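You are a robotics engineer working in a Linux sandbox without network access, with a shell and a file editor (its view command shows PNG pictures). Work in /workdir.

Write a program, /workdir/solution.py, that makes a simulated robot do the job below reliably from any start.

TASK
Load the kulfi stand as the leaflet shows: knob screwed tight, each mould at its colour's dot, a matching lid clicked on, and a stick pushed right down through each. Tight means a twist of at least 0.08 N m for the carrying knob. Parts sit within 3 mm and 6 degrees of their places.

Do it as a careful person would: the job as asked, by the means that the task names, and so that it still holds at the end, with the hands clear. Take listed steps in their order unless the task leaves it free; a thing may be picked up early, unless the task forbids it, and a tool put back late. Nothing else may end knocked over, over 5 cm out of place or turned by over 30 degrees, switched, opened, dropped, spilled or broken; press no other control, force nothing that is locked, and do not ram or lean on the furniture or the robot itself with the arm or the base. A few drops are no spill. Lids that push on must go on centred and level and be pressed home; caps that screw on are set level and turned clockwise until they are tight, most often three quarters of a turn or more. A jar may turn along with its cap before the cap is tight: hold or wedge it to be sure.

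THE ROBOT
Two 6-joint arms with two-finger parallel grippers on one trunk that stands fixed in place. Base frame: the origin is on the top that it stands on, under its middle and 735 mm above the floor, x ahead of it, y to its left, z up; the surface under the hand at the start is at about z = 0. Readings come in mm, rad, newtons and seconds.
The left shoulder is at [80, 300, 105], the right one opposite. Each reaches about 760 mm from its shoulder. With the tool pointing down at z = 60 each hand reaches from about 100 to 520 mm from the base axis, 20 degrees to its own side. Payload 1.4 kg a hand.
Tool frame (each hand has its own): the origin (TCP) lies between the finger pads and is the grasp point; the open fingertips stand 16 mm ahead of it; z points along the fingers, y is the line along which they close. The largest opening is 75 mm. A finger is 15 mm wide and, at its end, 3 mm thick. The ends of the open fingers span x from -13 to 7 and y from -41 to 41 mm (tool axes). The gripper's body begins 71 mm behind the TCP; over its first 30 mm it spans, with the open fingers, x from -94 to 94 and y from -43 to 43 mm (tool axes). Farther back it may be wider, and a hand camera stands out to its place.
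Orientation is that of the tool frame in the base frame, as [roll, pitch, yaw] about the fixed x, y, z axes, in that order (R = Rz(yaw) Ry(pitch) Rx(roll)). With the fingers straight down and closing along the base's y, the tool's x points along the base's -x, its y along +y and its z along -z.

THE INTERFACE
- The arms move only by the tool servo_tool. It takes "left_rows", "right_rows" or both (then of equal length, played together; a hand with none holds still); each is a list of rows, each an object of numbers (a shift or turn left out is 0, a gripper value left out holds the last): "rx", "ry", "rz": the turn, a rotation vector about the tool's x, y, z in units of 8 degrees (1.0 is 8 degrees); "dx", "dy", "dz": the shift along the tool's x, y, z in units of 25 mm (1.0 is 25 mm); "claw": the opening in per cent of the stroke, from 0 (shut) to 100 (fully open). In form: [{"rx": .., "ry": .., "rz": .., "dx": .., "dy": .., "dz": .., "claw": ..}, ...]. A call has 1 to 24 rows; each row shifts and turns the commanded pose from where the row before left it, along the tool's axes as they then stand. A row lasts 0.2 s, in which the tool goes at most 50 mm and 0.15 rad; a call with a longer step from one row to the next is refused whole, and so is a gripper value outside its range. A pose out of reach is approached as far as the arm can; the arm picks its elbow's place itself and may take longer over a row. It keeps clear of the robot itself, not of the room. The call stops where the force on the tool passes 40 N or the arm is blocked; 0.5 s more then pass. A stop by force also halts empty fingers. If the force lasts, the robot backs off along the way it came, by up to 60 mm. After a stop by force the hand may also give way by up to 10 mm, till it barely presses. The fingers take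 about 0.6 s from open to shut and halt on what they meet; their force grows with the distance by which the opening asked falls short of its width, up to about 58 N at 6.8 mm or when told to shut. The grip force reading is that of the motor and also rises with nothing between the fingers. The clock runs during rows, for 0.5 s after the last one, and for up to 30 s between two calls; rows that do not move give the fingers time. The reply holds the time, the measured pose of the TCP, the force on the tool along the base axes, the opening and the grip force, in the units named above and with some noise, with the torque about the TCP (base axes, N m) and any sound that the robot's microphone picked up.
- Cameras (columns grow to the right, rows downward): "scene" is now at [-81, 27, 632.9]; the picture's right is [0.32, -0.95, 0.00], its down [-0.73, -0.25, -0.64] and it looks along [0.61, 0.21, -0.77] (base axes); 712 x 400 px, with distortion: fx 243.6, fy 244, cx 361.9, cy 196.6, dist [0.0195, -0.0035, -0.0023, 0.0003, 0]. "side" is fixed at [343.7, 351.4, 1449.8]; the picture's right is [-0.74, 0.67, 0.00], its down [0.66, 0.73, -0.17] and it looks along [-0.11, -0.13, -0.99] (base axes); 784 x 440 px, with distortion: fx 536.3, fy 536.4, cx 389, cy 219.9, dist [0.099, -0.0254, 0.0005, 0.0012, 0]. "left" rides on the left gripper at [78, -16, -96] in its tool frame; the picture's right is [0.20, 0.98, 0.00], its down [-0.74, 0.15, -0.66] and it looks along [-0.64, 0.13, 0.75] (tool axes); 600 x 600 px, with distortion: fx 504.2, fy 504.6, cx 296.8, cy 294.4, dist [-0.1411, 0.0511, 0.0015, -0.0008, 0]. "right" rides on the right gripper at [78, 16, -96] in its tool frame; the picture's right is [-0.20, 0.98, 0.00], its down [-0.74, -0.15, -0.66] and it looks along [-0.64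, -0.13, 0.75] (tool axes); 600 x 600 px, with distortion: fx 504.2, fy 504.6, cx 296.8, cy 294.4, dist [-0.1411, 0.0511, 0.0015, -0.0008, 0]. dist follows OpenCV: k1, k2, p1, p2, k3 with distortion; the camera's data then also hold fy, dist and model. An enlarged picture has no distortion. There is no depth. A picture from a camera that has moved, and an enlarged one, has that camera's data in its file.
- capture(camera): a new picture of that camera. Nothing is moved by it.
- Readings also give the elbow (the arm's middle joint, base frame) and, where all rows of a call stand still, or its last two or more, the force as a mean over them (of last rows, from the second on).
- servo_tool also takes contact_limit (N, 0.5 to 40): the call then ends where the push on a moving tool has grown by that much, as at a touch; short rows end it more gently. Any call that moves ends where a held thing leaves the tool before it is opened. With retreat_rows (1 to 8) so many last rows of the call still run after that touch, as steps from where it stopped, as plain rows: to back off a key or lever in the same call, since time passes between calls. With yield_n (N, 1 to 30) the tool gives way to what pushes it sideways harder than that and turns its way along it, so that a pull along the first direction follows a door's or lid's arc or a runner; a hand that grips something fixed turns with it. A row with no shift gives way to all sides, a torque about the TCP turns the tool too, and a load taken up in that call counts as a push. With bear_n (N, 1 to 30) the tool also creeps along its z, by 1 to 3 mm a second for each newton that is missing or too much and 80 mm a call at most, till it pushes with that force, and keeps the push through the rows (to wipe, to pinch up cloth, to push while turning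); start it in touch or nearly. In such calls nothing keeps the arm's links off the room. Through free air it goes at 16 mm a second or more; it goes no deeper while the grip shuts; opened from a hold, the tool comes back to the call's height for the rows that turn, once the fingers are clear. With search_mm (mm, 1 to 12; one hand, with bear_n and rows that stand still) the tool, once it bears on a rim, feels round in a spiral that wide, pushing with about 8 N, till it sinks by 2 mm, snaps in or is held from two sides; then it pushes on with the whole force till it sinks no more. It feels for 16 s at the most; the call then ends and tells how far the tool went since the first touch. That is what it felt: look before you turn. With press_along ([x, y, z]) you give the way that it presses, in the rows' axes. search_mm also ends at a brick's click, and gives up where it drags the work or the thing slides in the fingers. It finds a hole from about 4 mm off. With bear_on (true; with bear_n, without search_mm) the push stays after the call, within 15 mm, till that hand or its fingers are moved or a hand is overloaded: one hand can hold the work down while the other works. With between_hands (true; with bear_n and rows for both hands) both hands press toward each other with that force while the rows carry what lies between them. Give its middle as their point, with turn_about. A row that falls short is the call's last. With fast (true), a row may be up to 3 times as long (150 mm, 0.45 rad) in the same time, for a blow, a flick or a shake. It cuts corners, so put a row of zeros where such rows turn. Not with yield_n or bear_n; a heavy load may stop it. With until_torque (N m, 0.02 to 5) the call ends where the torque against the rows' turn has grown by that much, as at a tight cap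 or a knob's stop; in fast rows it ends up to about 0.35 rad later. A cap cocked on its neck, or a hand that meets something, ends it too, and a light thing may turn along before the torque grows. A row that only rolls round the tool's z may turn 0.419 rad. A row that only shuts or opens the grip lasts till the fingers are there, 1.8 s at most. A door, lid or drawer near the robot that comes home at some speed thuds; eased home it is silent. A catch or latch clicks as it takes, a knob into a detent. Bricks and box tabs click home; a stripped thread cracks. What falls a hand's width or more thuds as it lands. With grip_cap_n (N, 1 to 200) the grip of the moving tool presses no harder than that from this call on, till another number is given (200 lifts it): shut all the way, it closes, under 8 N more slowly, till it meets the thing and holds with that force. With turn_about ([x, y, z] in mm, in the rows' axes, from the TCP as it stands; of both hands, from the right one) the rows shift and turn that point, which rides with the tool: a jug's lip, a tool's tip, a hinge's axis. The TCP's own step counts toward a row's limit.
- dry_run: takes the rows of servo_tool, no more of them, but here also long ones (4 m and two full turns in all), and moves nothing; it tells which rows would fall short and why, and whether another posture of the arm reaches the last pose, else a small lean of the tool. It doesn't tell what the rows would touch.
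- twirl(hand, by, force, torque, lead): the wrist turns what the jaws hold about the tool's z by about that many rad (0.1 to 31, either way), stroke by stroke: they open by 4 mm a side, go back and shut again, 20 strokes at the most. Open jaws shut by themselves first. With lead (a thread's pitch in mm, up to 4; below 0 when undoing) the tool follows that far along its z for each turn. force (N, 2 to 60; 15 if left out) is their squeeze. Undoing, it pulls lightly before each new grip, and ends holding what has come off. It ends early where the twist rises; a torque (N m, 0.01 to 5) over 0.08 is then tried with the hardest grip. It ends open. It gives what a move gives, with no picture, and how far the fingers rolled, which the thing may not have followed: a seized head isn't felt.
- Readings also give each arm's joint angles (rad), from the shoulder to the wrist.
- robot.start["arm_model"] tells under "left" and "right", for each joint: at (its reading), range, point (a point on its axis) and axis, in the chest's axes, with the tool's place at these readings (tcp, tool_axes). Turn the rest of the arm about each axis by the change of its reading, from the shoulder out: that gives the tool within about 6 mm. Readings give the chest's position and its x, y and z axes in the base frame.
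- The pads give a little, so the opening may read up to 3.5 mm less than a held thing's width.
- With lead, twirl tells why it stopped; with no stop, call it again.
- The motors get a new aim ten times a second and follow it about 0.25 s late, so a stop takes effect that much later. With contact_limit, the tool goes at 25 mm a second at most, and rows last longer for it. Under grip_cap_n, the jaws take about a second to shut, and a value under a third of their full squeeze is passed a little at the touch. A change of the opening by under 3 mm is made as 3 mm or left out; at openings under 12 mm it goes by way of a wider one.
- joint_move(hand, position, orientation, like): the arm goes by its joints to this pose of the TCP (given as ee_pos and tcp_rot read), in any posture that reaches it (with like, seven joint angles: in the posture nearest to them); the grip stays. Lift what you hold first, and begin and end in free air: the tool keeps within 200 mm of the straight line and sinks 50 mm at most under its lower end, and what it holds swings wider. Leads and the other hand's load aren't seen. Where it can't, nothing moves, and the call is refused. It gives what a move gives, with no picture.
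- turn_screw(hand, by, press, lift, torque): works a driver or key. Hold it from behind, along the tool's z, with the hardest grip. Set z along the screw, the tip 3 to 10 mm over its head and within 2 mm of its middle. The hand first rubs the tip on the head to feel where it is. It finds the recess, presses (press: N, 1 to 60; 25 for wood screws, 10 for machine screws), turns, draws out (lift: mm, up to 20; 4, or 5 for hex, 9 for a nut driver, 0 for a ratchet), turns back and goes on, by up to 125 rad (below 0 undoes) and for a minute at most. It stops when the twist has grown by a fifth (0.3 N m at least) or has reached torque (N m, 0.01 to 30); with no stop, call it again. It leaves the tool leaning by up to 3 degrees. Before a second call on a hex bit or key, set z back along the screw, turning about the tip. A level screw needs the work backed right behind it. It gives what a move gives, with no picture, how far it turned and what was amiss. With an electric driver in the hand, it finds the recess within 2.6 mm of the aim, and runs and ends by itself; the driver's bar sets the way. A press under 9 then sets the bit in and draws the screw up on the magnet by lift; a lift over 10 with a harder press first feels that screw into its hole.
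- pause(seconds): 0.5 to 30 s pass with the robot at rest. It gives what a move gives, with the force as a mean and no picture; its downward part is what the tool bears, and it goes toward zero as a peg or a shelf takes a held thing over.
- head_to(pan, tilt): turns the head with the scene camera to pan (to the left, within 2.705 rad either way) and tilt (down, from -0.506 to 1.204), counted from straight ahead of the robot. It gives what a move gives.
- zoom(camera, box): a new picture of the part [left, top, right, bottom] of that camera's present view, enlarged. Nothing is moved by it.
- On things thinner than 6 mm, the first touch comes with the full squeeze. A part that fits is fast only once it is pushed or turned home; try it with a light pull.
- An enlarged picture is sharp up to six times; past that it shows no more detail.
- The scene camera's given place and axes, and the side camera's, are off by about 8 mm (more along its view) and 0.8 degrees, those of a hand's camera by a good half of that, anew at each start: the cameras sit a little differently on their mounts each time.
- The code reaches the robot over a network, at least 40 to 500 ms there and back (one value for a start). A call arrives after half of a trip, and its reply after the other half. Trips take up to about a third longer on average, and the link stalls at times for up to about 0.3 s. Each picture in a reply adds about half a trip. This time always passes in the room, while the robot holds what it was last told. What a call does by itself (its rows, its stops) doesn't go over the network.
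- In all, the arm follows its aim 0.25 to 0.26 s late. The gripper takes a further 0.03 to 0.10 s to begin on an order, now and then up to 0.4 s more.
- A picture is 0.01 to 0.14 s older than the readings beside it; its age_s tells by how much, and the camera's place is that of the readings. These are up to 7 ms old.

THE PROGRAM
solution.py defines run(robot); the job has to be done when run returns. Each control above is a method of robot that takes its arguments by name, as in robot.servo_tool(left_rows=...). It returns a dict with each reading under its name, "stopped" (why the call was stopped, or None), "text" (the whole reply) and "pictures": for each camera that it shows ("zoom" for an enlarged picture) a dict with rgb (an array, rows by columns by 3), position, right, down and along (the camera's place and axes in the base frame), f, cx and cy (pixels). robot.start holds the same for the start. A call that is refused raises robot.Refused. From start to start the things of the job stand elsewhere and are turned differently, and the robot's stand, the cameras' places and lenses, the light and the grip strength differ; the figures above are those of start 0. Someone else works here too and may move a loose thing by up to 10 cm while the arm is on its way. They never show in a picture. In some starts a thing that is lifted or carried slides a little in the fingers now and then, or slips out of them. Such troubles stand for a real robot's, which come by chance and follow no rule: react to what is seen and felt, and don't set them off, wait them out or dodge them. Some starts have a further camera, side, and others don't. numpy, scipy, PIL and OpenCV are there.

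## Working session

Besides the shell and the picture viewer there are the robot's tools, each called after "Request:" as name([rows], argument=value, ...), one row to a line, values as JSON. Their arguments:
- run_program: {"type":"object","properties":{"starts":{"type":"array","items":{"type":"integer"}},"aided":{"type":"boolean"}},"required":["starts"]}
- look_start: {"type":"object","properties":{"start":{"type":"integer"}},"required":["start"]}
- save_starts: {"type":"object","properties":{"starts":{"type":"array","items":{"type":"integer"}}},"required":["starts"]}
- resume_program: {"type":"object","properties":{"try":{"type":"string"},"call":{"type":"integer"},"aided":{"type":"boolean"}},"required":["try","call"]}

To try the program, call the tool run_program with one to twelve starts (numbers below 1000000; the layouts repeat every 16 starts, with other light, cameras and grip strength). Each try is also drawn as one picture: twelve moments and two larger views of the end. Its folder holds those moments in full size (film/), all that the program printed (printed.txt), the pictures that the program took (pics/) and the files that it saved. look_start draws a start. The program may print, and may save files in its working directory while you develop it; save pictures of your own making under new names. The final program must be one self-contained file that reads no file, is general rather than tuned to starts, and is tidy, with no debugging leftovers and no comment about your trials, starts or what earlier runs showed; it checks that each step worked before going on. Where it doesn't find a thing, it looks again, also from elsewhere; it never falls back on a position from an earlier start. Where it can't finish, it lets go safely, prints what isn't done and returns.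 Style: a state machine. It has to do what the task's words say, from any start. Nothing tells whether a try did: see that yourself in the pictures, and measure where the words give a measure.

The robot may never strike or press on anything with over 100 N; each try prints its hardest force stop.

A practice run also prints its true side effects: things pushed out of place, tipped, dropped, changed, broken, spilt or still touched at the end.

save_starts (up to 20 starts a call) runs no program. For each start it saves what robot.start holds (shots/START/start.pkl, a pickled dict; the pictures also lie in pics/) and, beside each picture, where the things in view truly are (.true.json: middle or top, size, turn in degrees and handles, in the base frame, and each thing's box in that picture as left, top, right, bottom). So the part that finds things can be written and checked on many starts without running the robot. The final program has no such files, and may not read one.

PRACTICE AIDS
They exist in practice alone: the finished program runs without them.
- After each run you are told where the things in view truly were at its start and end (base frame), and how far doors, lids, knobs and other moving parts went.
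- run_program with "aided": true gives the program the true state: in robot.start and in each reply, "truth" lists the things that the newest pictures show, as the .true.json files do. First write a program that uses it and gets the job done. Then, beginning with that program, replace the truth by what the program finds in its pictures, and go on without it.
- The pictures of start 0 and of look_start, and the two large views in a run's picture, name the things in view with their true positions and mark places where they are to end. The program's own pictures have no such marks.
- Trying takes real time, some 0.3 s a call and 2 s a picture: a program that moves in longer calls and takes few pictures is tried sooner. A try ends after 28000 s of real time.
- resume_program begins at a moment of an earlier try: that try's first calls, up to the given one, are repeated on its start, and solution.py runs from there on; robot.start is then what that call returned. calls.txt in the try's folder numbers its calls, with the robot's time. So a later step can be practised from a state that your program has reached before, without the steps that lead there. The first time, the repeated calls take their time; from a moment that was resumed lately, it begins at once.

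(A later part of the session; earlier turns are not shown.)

```bash
cd /workdir && cat src/a_head.py src/z_job.py
```

```text
"""Load the kulfi stand: knob, moulds, lids and sticks, in the leaflet's order.

Both arms are first calibrated against the stand with their hand cameras. The left hand
brings moulds and lids to a free spot of the table, and the right hand fits them.
Every part is measured by fitting its outline to a picture: before it is taken, while it
is held, and after it is let go. Lengths are in mm and angles in rad, in the base frame.
"""
from dataclasses import dataclass, replace
from itertools import product

import cv2
import numpy as np
from scipy.optimize import least_squares
from scipy.spatial.transform import Rotation

UP = np.array([0.0, 0.0, 1.0])
DEG = np.pi / 180
FLAVOURS = ["pink", "green", "orange"]
# Hue and its leeway in degrees, the least saturation and the least brightness.
TINTS = {"pink": (335, 34, 0.09, 0.1), "green": (108, 46, 0.08, 0.1), "orange": (29, 21, 0.22, 0.1),
         "full pink": (338, 24, 0.38, 0.25), "full green": (106, 28, 0.36, 0.15), "full orange": (25, 14, 0.62, 0.33),
         "wood": (34, 18, 0.22, 0.2), "table": (210, 30, 0.06, 0.1)}
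GREY = np.array([1.02, 1.0, 0.96])      # the boards' colour, by which the cameras are balanced

BOARD = 12.0            # top of the two boards
HOLDER = 42.0           # top of the mould rack and of the stick block
DECK = 63.0             # the stand's plate with the dots and rings
POST_TOP = 141.8        # end of the stand's threaded stud
KNOB_SEAT = 130.3       # shoulder that the knob is screwed down on
MOULD_SEAT = 18.0       # foot of a mould in the stand
LID_SEAT = 80.0         # a lid's lower edge over the foot of its mould
STICK_SEAT = 25.5       # a stick's lower end over the foot of its mould
DOT_CIRCLE = 29.0
RING_CIRCLE = 66.0
POST = 6                # the knob's place, numbered after the six rings


class Trouble(Exception):
    """A step did not work; the job goes on after a fresh look."""


# ---------------------------------------------------------------- geometry

def unit(v):
    return v / np.linalg.norm(v, axis=-1, keepdims=True)


def turn(vector):
    return Rotation.from_rotvec(np.reshape(vector, (-1, 3))).as_matrix().reshape(np.shape(vector) + (3,))


def heading(angle):
    """Level unit vectors at these azimuths."""
    return np.stack([np.cos(angle), np.sin(angle), np.zeros_like(angle)], -1)


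def lean(axis):
    """The angle between an axis and the vertical."""
    return float(np.arccos(np.clip(axis[2], -1, 1)))


def swing(a, b):
    """The shortest rotation that takes direction a to direction b."""
    normal = np.cross(a, b)
    size = np.linalg.norm(normal)
    if size < 1e-9:
        return np.eye(3) if a @ b > 0 else np.diag([1.0, -1.0, -1.0])
    return turn(normal / size * np.arctan2(size, a @ b))


def tool_frame(azimuth, tilt):
    """Tool axes with a level closing line and fingers that lean by tilt toward the azimuth."""
    azimuth, tilt = np.broadcast_arrays(np.asarray(azimuth, float), np.asarray(tilt, float))
    ahead, sin, cos = heading(azimuth), np.sin(tilt)[..., None], np.cos(tilt)[..., None]
    x, z = -ahead * cos - UP * sin, ahead * sin - UP * cos
    return np.stack([x, np.cross(z, x), z], -1)


def angle_between(a, b):
    """The angle of the rotation between two sets of axes."""
    return np.arccos(np.clip(((a * b).sum((-2, -1)) - 1) / 2, -1, 1))


def gap(a, b):
    """The level distance between two points."""
    return float(np.hypot(a[0] - b[0], a[1] - b[1]))


# ---------------------------------------------------------------- the job

# For each part: how high over its seat it begins to go in, and how much higher it is first brought.
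ENTRIES = {KNOB: (POST_TOP - KNOB_SEAT, 6), MOULD: (DECK - MOULD_SEAT, 8),
           LID: (MOULD.height - LID_SEAT, 34), STICK: (LID_SEAT + LID.height - STICK_SEAT, 10)}


class Job:
    """The state machine. Each state is a method that returns the next state, or None at the end."""

    PATIENCE = 24       # troubles after which the job is given up

    def __init__(self, robot):
        self.robot, self.room = robot, Room()
        self.left, self.right = self.arms = [Arm(robot, hand, self.room) for hand in ("left", "right")]
        self.left.other, self.right.other = self.right, self.left
        self.eyes = Eyes(robot, self.room, self.arms)
        self.hands = Hands(self.room, self.eyes)
        self.album, self.hints = [], []
        self.part = self.ring = None        # what is being fitted, and where
        self.calibrated, self.checks, self.troubles = False, 0, 0

    def run(self):
        state = self.survey
        state = RESTORE(self, DEV['snap'])  #dev
        while state:
            SNAP(self, state.__name__)  #dev
            LOG('STATE', state.__name__)  #dev
            if state.__name__ in STOP.split(): return  #dev
            try:
                state = state()
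            except Exception as trouble:
                if not isinstance(trouble, Trouble): LOG('ERROR', traceback.format_exc())  #dev
                print(f"{state.__name__}: {trouble}")
                LOG('TROUBLE', trouble)  #dev
                self.troubles += 1
                if self.part:
                    self.part.setbacks += 1
                if self.troubles < self.PATIENCE and state != self.finish:
                    state = self.recover if self.calibrated else self.survey
                else:
                    state = self.finish if self.troubles < self.PATIENCE + 3 else self.report

    # Helpers

    def park(self, arm):
        """Hold the hand high over its own side, out of the other arm's way."""
        side = np.sign(arm.chain.base[1])
        place = arm.chain.base + heading(side * 35 * DEG) * 210 + UP * 205
        if np.linalg.norm(arm.pose[0] - place) > 20:
            arm.travel(arm.postures(place, tool_frame(side * 35 * DEG, 20 * DEG))[0])

    def free_spot(self):
        """A bare spot of the table that both hands reach."""
        places = grid_around(np.array([220.0, 20, 0]), 130, 10)
        reach = np.max([np.linalg.norm(places - arm.chain.base, axis=1) for arm in self.arms], 0)
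        held = [arm.load for arm in self.arms]
        free = np.minimum(self.room.elbow_room(places), self.room.distance(places + 10 * UP, held, 80.0) - 15)
        return places[np.argmax(4 * np.minimum(free, 55) - np.maximum(reach, 340) - 0.2 * np.abs(places[:, 0] - 210))]

    def put_aside(self, arm):
        self.park(arm.other)
        self.hands.set_down(arm, self.free_spot())

    def open_rings(self, shape):
        """The places that still lack a part of this shape, the farthest first."""
        rings = [POST] if shape is KNOB else sorted(
            range(6), key=lambda ring: -gap(self.room.stand.world(STAND.rings[ring]), self.right.chain.base))
        return [ring for ring in rings if not (part := self.room.in_ring(shape, ring)) or not part.done]

    def suits(self, part, ring):
        """Whether the part is in this place, or is free to go there."""
        inside = self.room.in_ring(part.shape, ring)
        if inside or part.ring is not None or part.lost:
            return inside is part
        return part.shape.colour != "any" or part.colour == STAND.COLOURS[ring]

    def urgency(self, part):
        """A sort key that puts first what is held, has not failed, is half fitted, or lies in the way."""
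        in_the_way = gap(part.pose.world(part.shape.middle), self.room.stand.origin) < 105 or lean(part.pose.axis) > 35 * DEG
        return part not in (self.left.load, self.right.load), part.setbacks // 2, part.ring is None, not in_the_way

    def taker(self, part):
        """An arm that can get at the part, with the other one out of its way."""
        near = gap(part.pose.origin, self.right.chain.base) < 430
        for arm in self.arms[::-1 if near else 1]:
            self.park(arm.other)
            if self.hands.plan_grip(arm, part, part.pose)[1]:
                return arm
        raise Trouble(f"neither hand can get at the {part}")

    def shortfall(self):
        """How far above its seat the right hand has to stop with a part that it holds awkwardly."""
        arm = self.right
        if arm.load is None or arm.grip.cost < AWKWARD:
            return 0
        return max(GRIPS[arm.load.shape][0].height - arm.grip.height, 0) + 12

    def beneath(self):
        """The parts that the present one goes on or through."""
        below = {LID: [MOULD], STICK: [MOULD, LID]}.get(self.part.shape, [])
        return [self.room.in_ring(shape, self.ring) for shape in below]

    def take_hold(self):
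        """Have the present part in the right hand, where it stands in its place."""
        if self.right.load is not self.part:
            self.hands.take(self.right, self.part, lift=False)

    # States

    def survey(self):
        """Find the stand and most parts with the scene camera."""
        eyes, head, room = self.eyes, self.eyes.head, self.room
        for arm in self.arms:
            tcp, frame = arm.pose
            if tcp[2] < 160:
                outward = unit((tcp - arm.chain.base) * [1, 1, 0])
                arm.slide(tcp + UP * 25, frame)
                arm.slide(tcp * [1, 1, 0] + UP * 185, turn(np.cross(outward, UP) * 14 * DEG) @ frame)
        for arm in self.arms:
            self.park(arm)
        self.robot.head_to(pan=0.2 * np.sin(2.0 * self.troubles), tilt=1.0)
        head.look(np.array([280.0, 0, 0]), 900)
        for y in (-150, 0, -300, 150):
            room.stand = room.stand or eyes.stand_in(head.look(np.array([280.0, y, DECK]), 420), (280, y), 220)
        view = room.stand and head.look(room.stand.origin, 220)
        pose = view and eyes.stand_in(view, room.stand.origin, 30)
        if not pose:
            room.stand = None
            raise Trouble("the stand is not in sight")
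        eyes.calibration.sightings = []
        eyes.calibration.add_stand(view, pose)
        eyes.calibration.solve()
        room.note_fixtures()
        self.album = eyes.overview()
        for shape in (LID, MOULD, KNOB):
            eyes.discover(shape, eyes.resting_leads(self.album, shape, usual=True), self.album, needed=1)
        room.note_fixtures()
        return self.calibrate

    def calibrate(self):
        """Look at the stand from several sides with each hand, and work out the arms' errors."""
        room, eyes = self.room, self.eyes
        for arm, sides in ((self.right, ((0, 15), (-55, 10), (-30, 30), (30, 32), (65, 12), (20, 5))),
                           (self.left, ((0, 12), (-30, 25), (30, 15)))):
            self.park(arm.other)
            ahead, seen = np.arctan2(*(room.stand.origin - arm.chain.base)[1::-1]), 0
            for side, tilt in sides:
                if eyes.vantage(arm, room.stand.origin, ahead + side * DEG, tilt * DEG):
                    view = arm.look(room.stand.origin + 10 * UP, 200)
                    pose = eyes.stand_in(view, room.stand.origin, 70)
                    if pose:
                        eyes.calibration.add_stand(view, pose)
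                        seen += 1
            if seen < len(sides) / 3:
                raise Trouble(f"the {arm.hand} hand does not see the stand")
        eyes.calibration.solve()
        return self.inventory

    def inventory(self):
        """Look at all parts from near by, and refine the calibration with them."""
        room, eyes = self.room, self.eyes
        seen = [(view, part, pose) for view in self.album for part in room.parts
                if eyes.in_sight(view, part) and (pose := eyes.measure(view, part, 10, eyes.resting(part, 10)))]
        for view, part, pose in seen:
            eyes.calibration.add(view, part, pose)
        near = []
        for arm, shapes, places in (
                (self.left, (LID, MOULD), ((-40, 210, 0), (-15, 270, 25), (-10, 160, -50), (15, 260, -25),
                                           (35, 290, 20), (55, 170, 45), (10, 220, 60), (-45, 130, -60))),
                (self.right, (KNOB,), ((38, 370, -30), (38, 370, 20), (-10, 190, -45), (-10, 250, 10), (-15, 200, 50)))):
            self.park(arm.other)
            for bearing, reach, side in places:
                point = arm.chain.base + heading(bearing * DEG) * reach + UP * 50
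                if eyes.vantage(arm, point, (bearing + side) * DEG):
                    eyes.calibration.add_fingers(arm)
                    near.append(arm.look(point, 400))
                    for part in eyes.review(near[-1], shapes, 25):
                        eyes.calibration.add(near[-1], part, part.pose)
                    eyes.calibration.solve()
        eyes.calibration.solve(0.7)
        for view in self.album + near:
            camera, state = view.source
            view.eye, view.frame = camera.camera(state, camera.errors)
        for view in self.album:
            room.note_table(view)
        DEV['job'], DEV['views'] = self, near + self.album  #dev
        if 'census' in STOP: return None  #dev
        self.hints = eyes.census(near + self.album)
        room.note_fixtures()
        self.calibrated = True
        TRUTH(self)  #dev
        if DROP == 'drill': return DRILL(self)  #dev
        return self.choose if eyes.complete() else self.search

    def choose(self):
        """Go on with the first step of the leaflet that is not done."""
        self.part = None
        for shape, work in ((KNOB, self.screw), (MOULD, self.seat), (LID, self.click), (STICK, self.push)):
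            rings = self.open_rings(shape)
            parts = sorted(self.room.all(shape), key=lambda part: gap(part.pose.origin, self.right.chain.base))
            options = [part for ring in rings for part in parts if self.suits(part, ring)]
            if options:
                self.part = min(options, key=self.urgency)
                self.ring = self.part.ring
                for arm in self.arms:
                    if arm.load not in (None, self.part):
                        self.put_aside(arm)
                return self.fetch if self.ring is None else work
            if rings:
                raise Trouble(f"a {shape.name} is missing")
        self.checks += 1
        return self.check if self.checks < 3 else self.finish

    def fetch(self):
        """Get the part into the right hand, held so that it can be fitted; else it is set down on the way."""
        part = self.part
        for _ in range(6):
            arm = next((arm for arm in self.arms if arm.load is part), None)
            if arm is None:
                arm = self.taker(part)
                self.hands.take(arm, part)
            if part.shape is STICK:
                fits = abs(arm.grip.tilt) <= STEEPEST
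            else:
                fits = arm.grip.cost < AWKWARD and lean(-arm.hold.axis) < 38 * DEG
            if fits and arm is self.right:
                return self.insert
            self.put_aside(arm)
        raise Trouble(f"the {part} does not stay upright")

    def insert(self):
        """Bring the held part over the first place that the hand can get at, and start it in."""
        arm, hands, part, short = self.right, self.hands, self.part, self.shortfall()
        mouth, hover = ENTRIES[part.shape]
        self.park(self.left)
        for ring in self.open_rings(part.shape):
            if self.suits(part, ring):
                self.ring, target = ring, self.room.seat(part.shape, ring).raised(short)
                cost, posture = hands.plan_bring(arm, target, mouth + hover - short, self.beneath())
                if cost < np.inf:
                    break
        else:
            self.put_aside(arm)
            raise Trouble(f"the {part} cannot be brought to its place as it is held")
        arm.travel(posture)
        hands.inspect(arm)
        for support in self.beneath()[-1:]:
            hands.glance_fitted(arm, support)
        hands.enter(arm, self.ring, mouth, self.beneath())
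        return self.choose

    def screw(self):
        """Turn the knob clockwise, stroke by stroke, until it resists on its shoulder."""
        arm, hands, room, knob = self.right, self.hands, self.room, self.part
        self.take_hold()
        axes = room.stand.frame
        for _ in range(24):
            near, follows = room.offset(knob)[1] < 1.8, angle_between(axes, room.stand.frame) > 5 * DEG
            if hands.twist(arm, 0.05 if near or follows else 0.12, 10 * follows) and room.offset(knob)[1] < 2:
                knob.home = True
                hands.let_go(arm, 20)
                return self.verify
            hands.wind_back(arm)
        raise Trouble("the knob does not get tight")

    def seat(self):
        """Stand the mould down in the middle of its ring."""
        arm, hands, seat = self.right, self.hands, self.room.seat(MOULD, self.ring)
        if arm.load is None:
            self.take_hold()
            arm.creep(arm.pose[0] + 14 * UP, arm.pose[1])
            hands.inspect(arm, self.eyes.register(arm, self.part.pose.at(45)))
            seat = self.room.seat(MOULD, self.ring)
        arm.creep(*hands.aim(arm, seat.raised(14)))
        arm.settle(*hands.aim(arm, seat.raised(12)), within=0.8)
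        hands.lower(arm, seat.raised(-3))
        self.part.home = True
        return self.verify

    def click(self):
        """Press the lid on until it snaps; one that has been pressed twice in its place is on."""
        arm, lid = self.right, self.part
        again = arm.load is None
        self.take_hold()
        for force in (25, 30):
            lid.home = arm.push(-self.room.stand.axis, force) or lid.home
            LOG('after push', lid.home, self.room.offset(lid))  #dev
            if lid.home:
                break
        lid.home = lid.home or again
        self.hands.let_go(arm, 35)
        return self.verify

    def push(self):
        """Push the stick right down; one that is held awkwardly is let go part way, to be taken afresh."""
        arm, hands, stick, short = self.right, self.hands, self.part, self.shortfall()
        self.take_hold()
        seat = self.room.seat(STICK, self.ring)
        if self.room.offset(stick)[1] > (short or 8):
            arm.creep(*hands.aim(arm, seat.raised(short or 8)))
        if short:
            hands.let_go(arm, 45)
            stick.lose()
            return self.check
        arm.push(-seat.axis, 13)
        above = self.room.offset(stick)[1]
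        LOG('after push', self.room.offset(stick))  #dev
        hands.let_go(arm, 30)
        stick.home, stick.pose = above < 3.5 + stick.setbacks, seat.raised(max(above, 0))
        return self.verify

    def verify(self):
        """Measure the part that was just let go, if need be from other sides."""
        arm, part = self.right, self.part
        top = part.pose.at(part.shape.height)
        outward = np.arctan2(*(top - self.room.stand.origin)[1::-1])
        for side in (None, 100, -100, 180):
            if side is None or self.eyes.vantage(arm, top, outward + side * DEG, height=top[2] + 60):
                if self.hands.glance_fitted(arm, part):
                    LOG('seated', str(part), part.home, self.room.offset(part))  #dev
                    part.done = part.home and self.room.sits(part, 0.5 * part.setbacks)
                    if part.done:
                        return self.choose
        raise Trouble(f"the {part} is not home")

    def check(self):
        """Look the stand over from three sides, and see what is in it and what has come out of place."""
        arm, eyes, room = self.right, self.eyes, self.room
        self.park(self.left)
        ahead = np.arctan2(*(room.stand.origin - arm.chain.base)[1::-1])
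        views = [eyes.register(arm, room.stand.origin + 50 * UP, 230) for side in (-50, 0, 50)
                 if eyes.vantage(arm, room.stand.origin + 50 * UP, ahead + side * DEG, 25 * DEG, 215.0)]
        eyes.audit(views)
        if not any(self.open_rings(shape) for shape in COUNTS):
            return self.finish
        return self.choose if eyes.complete() else self.search

    def recover(self):
        """Get the hands clear, and make sure of what they hold and of the stand."""
        for arm in self.arms:
            self.hands.get_clear(arm)
        for arm in self.arms:
            try:
                if arm.load:
                    self.hands.inspect(arm)
            except Trouble:
                self.park(arm.other)
                self.hands.abandon(arm, self.free_spot())
        for arm in self.arms:
            self.park(arm)
        self.eyes.relocate()
        return self.check

    def search(self):
        """Look for missing parts with the head, and then from near by, at the likeliest places first."""
        eyes, room = self.eyes, self.room
        for arm in self.arms:
            self.park(arm)
        overview = eyes.overview()
        last = [part.pose.world(part.shape.middle) * [1, 1, 0] + 25 * UP for part in room.parts if part.lost]
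        tour = [np.array([x, y, 25.0]) for x in (160, 320) for y in range(-450, 481, 155)]
        tour.sort(key=lambda place: min((gap(place, other) for other in last), default=-place[1]))
        places, visited = self.hints[:3] + eyes.census(overview)[:3] + last + tour, []
        self.hints = []
        while places and not eyes.complete():
            place = places.pop(0)
            if all(gap(place, other) > 30 for other in visited):
                visited.append(place)
                arm = self.right if place[1] < 60 else self.left
                self.park(arm.other)
                ahead = np.arctan2(*(place - arm.chain.base)[1::-1])
                views = [arm.look(place, 300) for side in (-45, 0, 45) if eyes.vantage(arm, place, ahead + side * DEG)]
                places[:0] = eyes.census(views, overview, place)[:1] if views else []
        if not any(part.done for part in room.parts):
            room.note_fixtures()
        TRUTH(self)  #dev
        if not eyes.complete() and self.part is None and self.troubles > 1:
            return self.finish
        return self.choose

    def finish(self):
        """Put down what is held, and draw the hands clear."""
        for arm in self.arms:
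            self.hands.get_clear(arm)
            if arm.load:
                self.hands.abandon(arm, self.free_spot())
            self.park(arm)
        return self.report

    def report(self):
        """Tell what is not done."""
        left = {shape.name: count - sum(part.done for part in self.room.all(shape)) for shape, count in COUNTS.items()}
        undone = ", ".join(f"{count} x {name}" for name, count in left.items() if count)
        print(f"Not done: {undone}." if undone else "The kulfi stand is loaded.")
        return None


def run(robot):
    Job(robot).run()
```

```bash
cd /workdir && cat src/g_look.py
```

```text
# ---------------------------------------------------------------- finding things

COUNTS = {KNOB: 1, MOULD: 6, LID: 6, STICK: 6}


def resting_ways(shape, usual):
    """(axes, height of the middle) for the ways in which a part stands, or else may lie."""
    if usual:
        levels = (0, BOARD) if shape is LID else (BOARD,) if shape is STICK else (BOARD, 0)
        return [(np.eye(3), level + shape.height / 2) for level in levels]
    tilt, height, count = {LID: (25, 19, 8), MOULD: (83.5, 22, 24), KNOB: (72, 17, 16), STICK: (90, HOLDER + 3.5, 48)}[shape]
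    return [(turn(heading(angle) * tilt * DEG), height) for angle in np.arange(count) * 2 * np.pi / count]


def directions(count):
    """Unit vectors that are spread evenly all round."""
    z = np.linspace(1, -1, 2 * count + 1)[1::2, None]
    return heading(np.arange(count) * np.pi * (3 - 5 ** 0.5)) * np.sqrt(1 - z ** 2) + UP * z


class Eyes:
    """Finds, measures and keeps track of the stand and the parts."""

    def __init__(self, robot, room, arms):
        self.robot, self.room, self.arms = robot, room, arms
        self.head = Head(robot)
        self.calibration = Calibration(room, [*arms, self.head])

    def stand_in(self, view, centre, radius):
        """The stand as the view shows it, turned to match what is known of it."""
        pose = find_stand(view, centre, radius)
        if pose and self.room.stand and pose.frame[:, 0] @ self.room.stand.frame[:, 0] < 0:
            pose.frame = pose.frame @ turn(UP * np.pi)
        SHOW(view, [(STAND, pose)], 'stand')  #dev
        return pose

    def register(self, arm, point, size=170):
        """Measure the stand with all that is fitted in it from where the hand is now; returns the view.

        The joints have some play, so only what one picture shows is exactly placed against each other.
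        The parts have some play in the stand too, so each is then fitted by itself.
        """
        room, view = self.room, arm.look(point, size)
        things = [(STAND, STAND, room.stand)] + [(part, part.shape, part.pose) for part in room.parts if part.done]
        lines = {thing: visible_outline(view, shape, pose, room.cover(thing)) for thing, shape, pose in things}
        pieces = {thing: Lines([line], line[0].mean(0)) for thing, line in lines.items() if len(line[0]) > 20}
        sizes = np.array([len(piece.points) for piece in pieces.values()])
        best = 0.0, None, None
        for yaw in (0, -4, 4, -8, 8, -12, -16, -20, -25):
            if best[0] < (0.55 if abs(yaw) < 5 else 0.45):
                rotation = turn(UP * yaw * DEG)
                guess = Pose(room.stand.origin - rotation @ room.stand.origin, rotation)
                whole = best_fit(view, Lines(lines.values(), point), guess, (2.5, 1.5, 0.05 * DEG, 0.4 * DEG), enough=0.6)
                moves = {thing: best_fit(view, piece, whole, (1, 0.4, (0.05 if thing is STAND else 0.3) * DEG, 0.1 * DEG), enough=0.6)
                         for thing, piece in pieces.items()}
                support = sizes @ [move.support for move in moves.values()] / (sizes.sum() + 20)
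                best = max(best, (support, whole, moves), key=lambda found: found[0])
        support, whole, moves = best
        DEV['reg'] = support, whole and whole.support  #dev
        if support < 0.33:
            raise Trouble("the stand is not as it was")
        SHOW(view, [(Lines(lines.values(), point), whole)], f'register {support:.2f} yaw {whole.frame[1, 0] / DEG:.2f}', None, upright((0, 0, 0)))  #dev
        moves = {thing: move for thing, move in moves.items() if move.support > min(0.5, support)}
        rest = [move.world(pieces[thing].points) - whole.world(pieces[thing].points) for thing, move in moves.items()]
        room.shift_stand(replace(whole, origin=whole.origin + np.vstack(rest).mean(0)), moves)
        return view

    def relocate(self):
        """Look from the head whether the stand has been moved."""
        room = self.room
        view = self.head.look(room.stand.origin, 420)
        pose = self.stand_in(view, room.stand.origin, 130)
        if pose and (gap(pose.origin, room.stand.origin) > 6 or angle_between(pose.frame, room.stand.frame) > 5 * DEG):
            rotation = turn(UP * np.arctan2(*(pose.frame @ room.stand.frame.T)[1::-1, 0]))
            room.shift_stand(Pose((pose.origin - rotation @ room.stand.origin) * [1, 1, 0], rotation))

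    def audit(self, views):
        """Measure the topmost part at each place of the stand, and look for the next one in its seat."""
        room = self.room
        for ring in range(POST + 1):
            shapes = (KNOB,) if ring == POST else (MOULD, LID, STICK)
            stack = [part for shape in shapes if (part := room.in_ring(shape, ring))]
            if stack:
                self.reassess(views, stack[-1])
            for shape in shapes[len(stack):][:1]:
                if all(part.done for part in stack) and self.missing(shape) > 0:
                    colour = STAND.COLOURS[ring] if shape.colour == "any" else shape.colour
                    self.look_in_seat(views, Part(shape, colour, room.seat(shape, ring), ring))

    def look_in_seat(self, views, part):
        """Admit a part that has fallen into its place, or part of the way."""
        seat = part.pose
        for rise in range(0, 30 if part.shape is not STICK else 90, 4):
            part.pose = seat.raised(rise)
            found = [pose for view in views if (pose := self.witness(view, part))]
            if len(found) > 1 and (part.shape is not STICK or any(self.shows_end(view, found[0]) for view in views)):
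                part.pose = max(found, key=lambda pose: pose.support)
                return self.admit(part)

    def reassess(self, views, part):
        """Measure a part in the stand; it is lost if the views should show it and don't."""
        spread = (2, 1.5, 1 * DEG) if part.done else (4, 5, 4 * DEG)
        views = [view for view in views if self.in_sight(view, part, 0.6)]
        found = [pose for view in views if (pose := self.measure(view, part, 5, spread))]
        if found:
            fits = [Part(part.shape, part.colour, aligned(pose, part.pose.frame), part.ring) for pose in found]
            best = max(fits, key=lambda fit: (self.room.sits(fit, 1), fit.pose.support))
            LOG('audit', str(part), len(found), self.room.offset(best))  #dev
            if not (part.done and self.room.sits(best, 2)):
                part.pose, part.done = best.pose, False
            if self.room.offset(part)[0] > 9:
                part.ring, part.home = None, False
        elif len(views) > 1 and not part.done:
            part.lose()

    def cover(self, shape, pose, *ignore):
        """What hides a part; one that stands as high as the boards may be in a holder."""
        racked = shape in (MOULD, STICK) and abs(pose.origin[2] - BOARD) < 6 and lean(pose.axis) < 10 * DEG
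        return self.room.cover(*ignore, below=HOLDER if racked else -np.inf)

    def measure(self, view, part, radius, spread, sinks=(0,)):
        """The part's pose if the view shows it within radius of its place, or lower by one of sinks."""
        guess = part.pose
        hidden = self.cover(part.shape, guess, part)
        places = np.vstack([grid_around(guess.origin - UP * sink, radius, 2.0) for sink in sinks])
        scores = scan(view, view.mask(part.shape.colour), part.shape, guess.frame, places, hidden)

        def fitted(start):
            """A merit and a pose; a stick keeps its place along its length unless one of its ends shows."""
            found = best_fit(view, part.shape, start, spread, hidden)
            if part.shape is STICK and not self.shows_end(view, found, part):
                return found.support - 0.15, replace(found, origin=found.at((guess.origin - found.origin) @ found.axis))
            return found.support, found

        (merit, pose), lead = fitted(guess), places[scores.argmax()]
        if scores.max() > 0.1 and merit < 0.93 and np.linalg.norm(lead - pose.origin) > 2:
            pose = max((merit, pose), fitted(Pose(lead, guess.frame)), key=lambda pair: pair[0])[1]
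        colour = self.colour(view, part.shape, pose)
        faint = any(arm.load is part for arm in self.arms) or part.shape is STICK and fallen(pose)
        enough = 0.4 if faint else 0.5
        good = pose.support > enough if colour == part.colour else pose.support > 0.75 and colour is None
        SHOW(view, [(part.shape, pose)], f'{part} {good}', hidden, guess)  #dev
        return pose if good else None

    def in_sight(self, view, part, share=0.85):
        points = part.pose.world(part.shape.hull)
        points = points[part.pose.local(points)[:, 2] > part.shape.height - 30]
        return (view.shows(points) & ~self.room.cover(part)(points, view.eye)).mean() > share

    def review(self, view, shapes, radius):
        """Measure the loose parts that the view should show, and return those that it does."""
        seen = []
        for part in self.room.parts:
            if part.shape in shapes and part.ring is None and not part.lost and self.in_sight(view, part):
                pose = self.measure(view, part, radius, self.resting(part, 10))
                part.lost = pose is None
                if pose:
                    part.pose = pose
                    seen.append(part)
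        return seen

    @staticmethod
    def resting(part, level):
        """How far a resting part may be from where it is thought to be, for a fit."""
        if part.shape is STICK:
            return level, 1.5, 1.5 * DEG
        return level, level, (1.5 if lean(part.pose.axis) < 7 * DEG else 4) * DEG

    @staticmethod
    def colour(view, shape, pose):
        skin = pose.world(shape.skin)
        skin = skin[view.shows(skin)]
        names = FLAVOURS if shape.colour == "any" else [shape.colour]
        shares = {name: view.paint(name, skin).sum() / max(len(skin), 1) for name in names}
        best = max(shares, key=shares.get)
        return best if shares[best] > 0.3 else None

    def shows_end(self, view, pose, *ignore):
        """Whether a stick ends where it should; the edges of other wooden things run on."""
        points, tangents = visible_outline(view, STICK, pose, self.cover(STICK, pose, *ignore))
        edges = view.nearest_edges(view.project(points), view.normals(points, tangents), np.ones(len(points)))[1]
        heights = pose.local(points)[:, 2]
        return any(end.sum() > 5 and edges[end].mean() > 0.7 for end in (heights < 2.4, heights > STICK.height - 2.4))

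    def missing(self, shape):
        return COUNTS[shape] - sum(not part.lost for part in self.room.all(shape))

    def overview(self):
        """Pictures of the whole table from the head."""
        return [self.head.look(np.array([270.0, y, 40]), 360) for y in (-330, -110, 110, 340)]

    def explained(self, view, shape):
        """The pixels that known parts of this shape's sort of colour take up."""
        mask = np.zeros(view.rgb.shape[:2], np.float32)
        for part in self.room.parts:
            hull = part.pose.world(part.shape.hull)
            if not part.lost and part.shape.colour == shape.colour and view.covers(hull).any():
                cv2.fillConvexPoly(mask, cv2.convexHull(view.project(hull).clip(-2000, 2000).astype(np.int32)), 1)
        return mask

    def unexplained(self, view, shape, colour, near=None):
        """The pixels that have this colour in full, and that no known part accounts for.

        Given a point that it is near, wood counts only where it is as thin as a stick.
        """
        mask = view.mask(f"full {colour}" if shape.colour == "any" else colour)
        if shape is STICK and near is not None:
            width = int(15 * view.focal / max(view.depth(near), 80)) + 1
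            mask = cv2.morphologyEx(mask, cv2.MORPH_TOPHAT, np.ones((width, width))) * (1 - view.mask("full orange"))
        return mask * (1 - self.explained(view, shape))

    def resting_leads(self, views, shape, usual):
        """The likeliest poses of unknown parts that rest on a level top, each with the view that shows it best."""
        cells = np.stack(np.meshgrid(np.arange(40, 500, 2.5), np.arange(-520, 620, 2.5), [0.0]), -1).reshape(-1, 3)
        cells, leads = cells[self.room.fence(cells) > -5], []
        if shape is STICK and not usual:
            cells = cells[self.room.distance(cells + 20 * UP, [STAND, *self.room.parts]) < 0]
        masks = [self.unexplained(view, shape, shape.colour) for view in views]
        steep = [np.flatnonzero(view.covers(cells + 25 * UP, -60) & (unit(view.eye - cells)[:, 2] > 0.5)) for view in views]
        for frame, height in resting_ways(shape, usual) if len(cells) else ():
            origin = UP * height - frame @ shape.middle
            places, hidden = cells + origin, self.cover(shape, Pose(origin, frame))
            scores = np.zeros((len(views), len(places)))
            for score, view, mask, shown in zip(scores, views, masks, steep):
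                if len(shown):
                    score[shown] = scan(view, mask, shape, frame, places[shown], hidden)
            total = np.sort(scores, 0)[-3:].clip(0).sum(0) * (scores.max(0) > 0.26)
            for _ in range(16 if usual else 5):
                best = total.argmax()
                if total[best] > 0:
                    leads.append((total[best], Pose(places[best], frame), views[scores[:, best].argmax()]))
                    total[np.linalg.norm(places - places[best], axis=1) < 9 + shape.radius / 2] = 0
        spread = (2, 1.5, 1.5 * DEG) if shape is STICK and usual else (8, 6, (2 if usual else 12) * DEG)
        for _, guess, view in sorted(leads, key=lambda lead: -lead[0])[:40]:
            if not self.taken(view, shape, guess):
                pose = best_fit(view, shape, guess, spread, self.cover(shape, guess))
                if pose.support > 0.5:
                    yield pose, view, spread

    def stray_leads(self, views, shape, colour, centre):
        """Poses at any lean and height near the centre, where a part would fill unexplained colour in the views."""
        cells = np.vstack([grid_around(centre * [1, 1, 0] + UP * z, 130, 4.0) for z in range(4, 170, 4)])
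        solid, maps, votes = self.room.distance(cells, beyond=2.0) < 1, [], []
        views = [view for view in views if view.covers(cells[::50]).mean() > 0.2]
        for view in views:
            sign = self.unexplained(view, shape, colour, centre) + view.mask(colour) - 1
            maps.append((sign, view.depth_map(cells, solid, 4.0)))
            blur = view.focal / view.depth(centre) * shape.radius / 3
            votes.append(view.read(cv2.GaussianBlur(sign + sign.clip(0), (0, 0), blur), maps[-1][1], cells))
        total = np.sum(votes, 0) * (np.sum(np.array(votes) > 0.3, 0) > 1) * (self.room.fence(cells) > 0)
        cells, leads = cells[np.argsort(-total)[:min(400, (total > 0).sum())]], []
        points = (shape.hull - shape.middle)[::len(shape.hull) // 23] * 0.9

        def filling(middles, frame):
            score, spots = 0, middles[..., None, :] + points @ frame.T
            for view, (sign, depths) in zip(views, maps):
                facing = abs(unit(view.eye - centre) @ frame[:, 2])
                area = np.pi * shape.radius * facing + 2 * shape.height * np.sqrt(1 - facing ** 2)
                score += area * view.read(sign, depths, spots).mean(-1)
            return score * (spots[..., 2].min(-1) > -4)

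        for axis in directions(800 if shape is STICK else 160) if len(cells) else ():
            if axis[2] > 0 or shape is not STICK:
                frame = swing(UP, axis)
                scores = filling(cells, frame)
                leads.append((scores.max(), Pose(cells[scores.argmax()] - frame @ shape.middle, frame)))
        spread, hidden = (8, 8, 15 * DEG), self.room.cover()
        guesses = [guess for score, guess in sorted(leads, key=lambda lead: -lead[0])[:8] if score > 0]
        for shift in (-8, -4, 4, 8) * (shape is STICK):
            guesses += [Pose(guess.at(shift), guess.frame) for guess in guesses[:2]]
        if shape is not STICK:
            guesses += [flipped(shape, guess) for guess in guesses[:4]]
        poses = [fit(views, shape, guess, spread, hidden, (5, 4, 3, 2.5, 1.8, 1.2, 0.8, 0.6)) for guess in guesses]
        poses.sort(key=lambda pose: -filling(pose.world(shape.middle), pose.frame) * (pose.support + (shape is STICK)))
        for pose in poses[:4]:
            if pose.support > 0.25:
                yield pose, max(views, key=lambda view: len(visible_outline(view, shape, pose, hidden)[0])), spread

    def witness(self, view, part):
        """The part's pose as the view shows it, if enough of it is in view and near its place."""
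        shape, pose = part.shape, part.pose
        shown = visible_outline(view, shape, pose, self.cover(shape, pose))[0]
        if len(shown) < 0.45 * len(shape.outline(pose.local(view.eye))[0]):
            return None
        found = self.measure(view, part, 5, (2, 1.5, 1 * DEG))
        if not found or np.linalg.norm(found.world(shape.middle) - pose.world(shape.middle)) > 8:
            return None
        if shape is STICK:
            core = view.project(found.at(np.c_[10:111:10]))
            if fallen(found) and sample(self.unexplained(view, shape, "wood", found.origin), core).mean() > 0.55:
                return found
            return found if found.support > 0.72 and sample(self.explained(view, shape), core[4:]).mean() < 0.55 else None
        return found if found.support > 0.62 else None

    def discover(self, shape, leads, views, needed=2):
        """Add the leads that are borne out from enough places; returns where others may lie."""
        hints = []
        while self.missing(shape) > 0 and (lead := next(leads, None)):
            pose, view, spread = lead
            part = Part(shape, self.colour(view, shape, pose), pose)
            if not part.colour or self.taken(view, shape, pose):
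                continue
            witnesses = {other: found for other in views if (found := self.witness(other, part))}
            count = len({tuple(np.round(other.eye / 20)) for other in witnesses})
            if shape is STICK and not (fallen(pose) and count > 2 or any(self.shows_end(*w) for w in witnesses.items())):
                continue
            SHOW(view, [(shape, pose)], f'discover {part} {count}', self.cover(shape, pose))  #dev
            if count >= needed:
                part.pose = fit(witnesses, shape, pose, spread, self.cover(shape, pose), (2.5, 1.8, 1.2, 0.8, 0.6))
                self.admit(part)
            elif count and all(gap(hint, pose.world(shape.middle)) > 25 for hint in hints):
                hints.append(pose.world(shape.middle))
        return hints

    def census(self, views, others=(), centre=None):
        """Add the missing parts that the views show, however they rest; returns places worth a look."""
        everything, hints = [*views, *others], []
        for stage in ("usual", "stray", "unusual"):
            for shape in COUNTS:
                if stage != "stray":
                    sources = [self.resting_leads(views, shape, stage == "usual")]
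                else:
                    sources = [self.stray_leads(everything, shape, colour, centre)
                               for colour in self.lacking(shape) if centre is not None]
                hints += [(shape, hint) for leads in sources for hint in self.discover(shape, leads, everything)]
        return [place for shape, place in hints if self.missing(shape) > 0] + self.glimpses(views)

    def lacking(self, shape):
        """The colours in which a part of this shape is missing."""
        colours = FLAVOURS if shape.colour == "any" else [shape.colour]
        found = [part.colour for part in self.room.all(shape) if not part.lost]
        return [colour for colour in colours if found.count(colour) < COUNTS[shape] / len(colours)]

    def glimpses(self, views):
        """Places where the views show some of the colour of a missing lid or mould."""
        cells, room = self.room.cells() + 20 * UP, self.room
        if self.missing(LID) <= 0 and self.missing(MOULD) <= 0:
            return []
        seen = sum(cv2.erode(sample(self.unexplained(view, LID, "any"), view.project(cells)), np.ones((4, 4)))
                   * (unit(view.eye - cells)[..., 2] > 0.5) for view in views)
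        seen *= (room.fence(cells) > 15) & (room.distance(cells, room.holders) > 12)
        count, _, stats, centres = cv2.connectedComponentsWithStats((seen > 0.5).astype(np.uint8))
        largest = sorted(range(1, count), key=lambda i: -stats[i, cv2.CC_STAT_AREA])[:3]
        return [cells[int(centres[i, 1]), int(centres[i, 0])] for i in largest]

    def complete(self):
        return all(self.missing(shape) <= 0 for shape in COUNTS)

    def taken(self, view, shape, pose):
        """Whether known parts fill this place, or cover it in the view."""
        core = np.array([pose.at(shape.height * share) for share in (0.35, 0.5, 0.75)])
        if self.room.distance(core, self.room.holders).min() < min(shape.radius - 4, 3):
            return True
        return self.room.cover()(pose.world(shape.skin), view.eye).mean() > 0.5

    def admit(self, found):
        """Take a newly found part for a lost one of its kind, or add it."""
        alike = [part for part in self.room.all(found.shape) if part.colour == found.colour]
        lost = [part for part in alike if part.lost]
        if lost:
            part = min(lost, key=lambda part: gap(part.pose.origin, found.pose.origin))
            part.pose, part.ring, part.lost, part.done = found.pose, found.ring, False, False
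        elif len(alike) < (2 if found.colour in FLAVOURS else COUNTS[found.shape]):
            self.room.parts.append(found)

    def vantage(self, arm, point, azimuth, tilt=15 * DEG, height=175.0):
        """Bring the hand camera to where it sees the point well, from about this direction."""
        turns, tilts, rays, heights = (a.ravel() for a in np.meshgrid(
            np.arange(-120, 121, 15) * DEG, np.arange(-10, 46, 5) * DEG, np.array([16, 21, 27, 34]) * DEG,
            height + np.array([-70, -35, 0, 20, 45])))
        frames = tool_frame(azimuth + turns, tilts)
        lens, aside = frames @ arm.mount.origin, np.full(len(rays), -arm.mount.origin[1] / 200)
        sights = np.einsum("nij,nj->ni", frames, np.column_stack([-np.sin(rays), aside, np.cos(rays)]))
        tcp = point - lens + sights * ((heights + lens[:, 2] - point[2]) / sights[:, 2])[:, None]
        q, slack = arm.postures(tcp, frames)
        cost = (np.abs(turns) + 2 * np.abs(tilts - tilt) + 2 * np.abs(rays - 21 * DEG)) / DEG + np.abs(heights - height) / 2
        able = np.flatnonzero(slack > 0.06)
        able = able[np.argsort(cost[able])][:600]
        able = able[arm.clearance(q[able], arm.STROKE) > 18] if len(able) else able
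        if not len(able):
            return False
        blind = arm.sight(tcp[able], frames[able], point + 25 * UP, [STAND]) < 3
        arm.travel(q[able[np.argmin(cost[able] + 60 * blind)]], None if arm.load else arm.STROKE)
        return True
```

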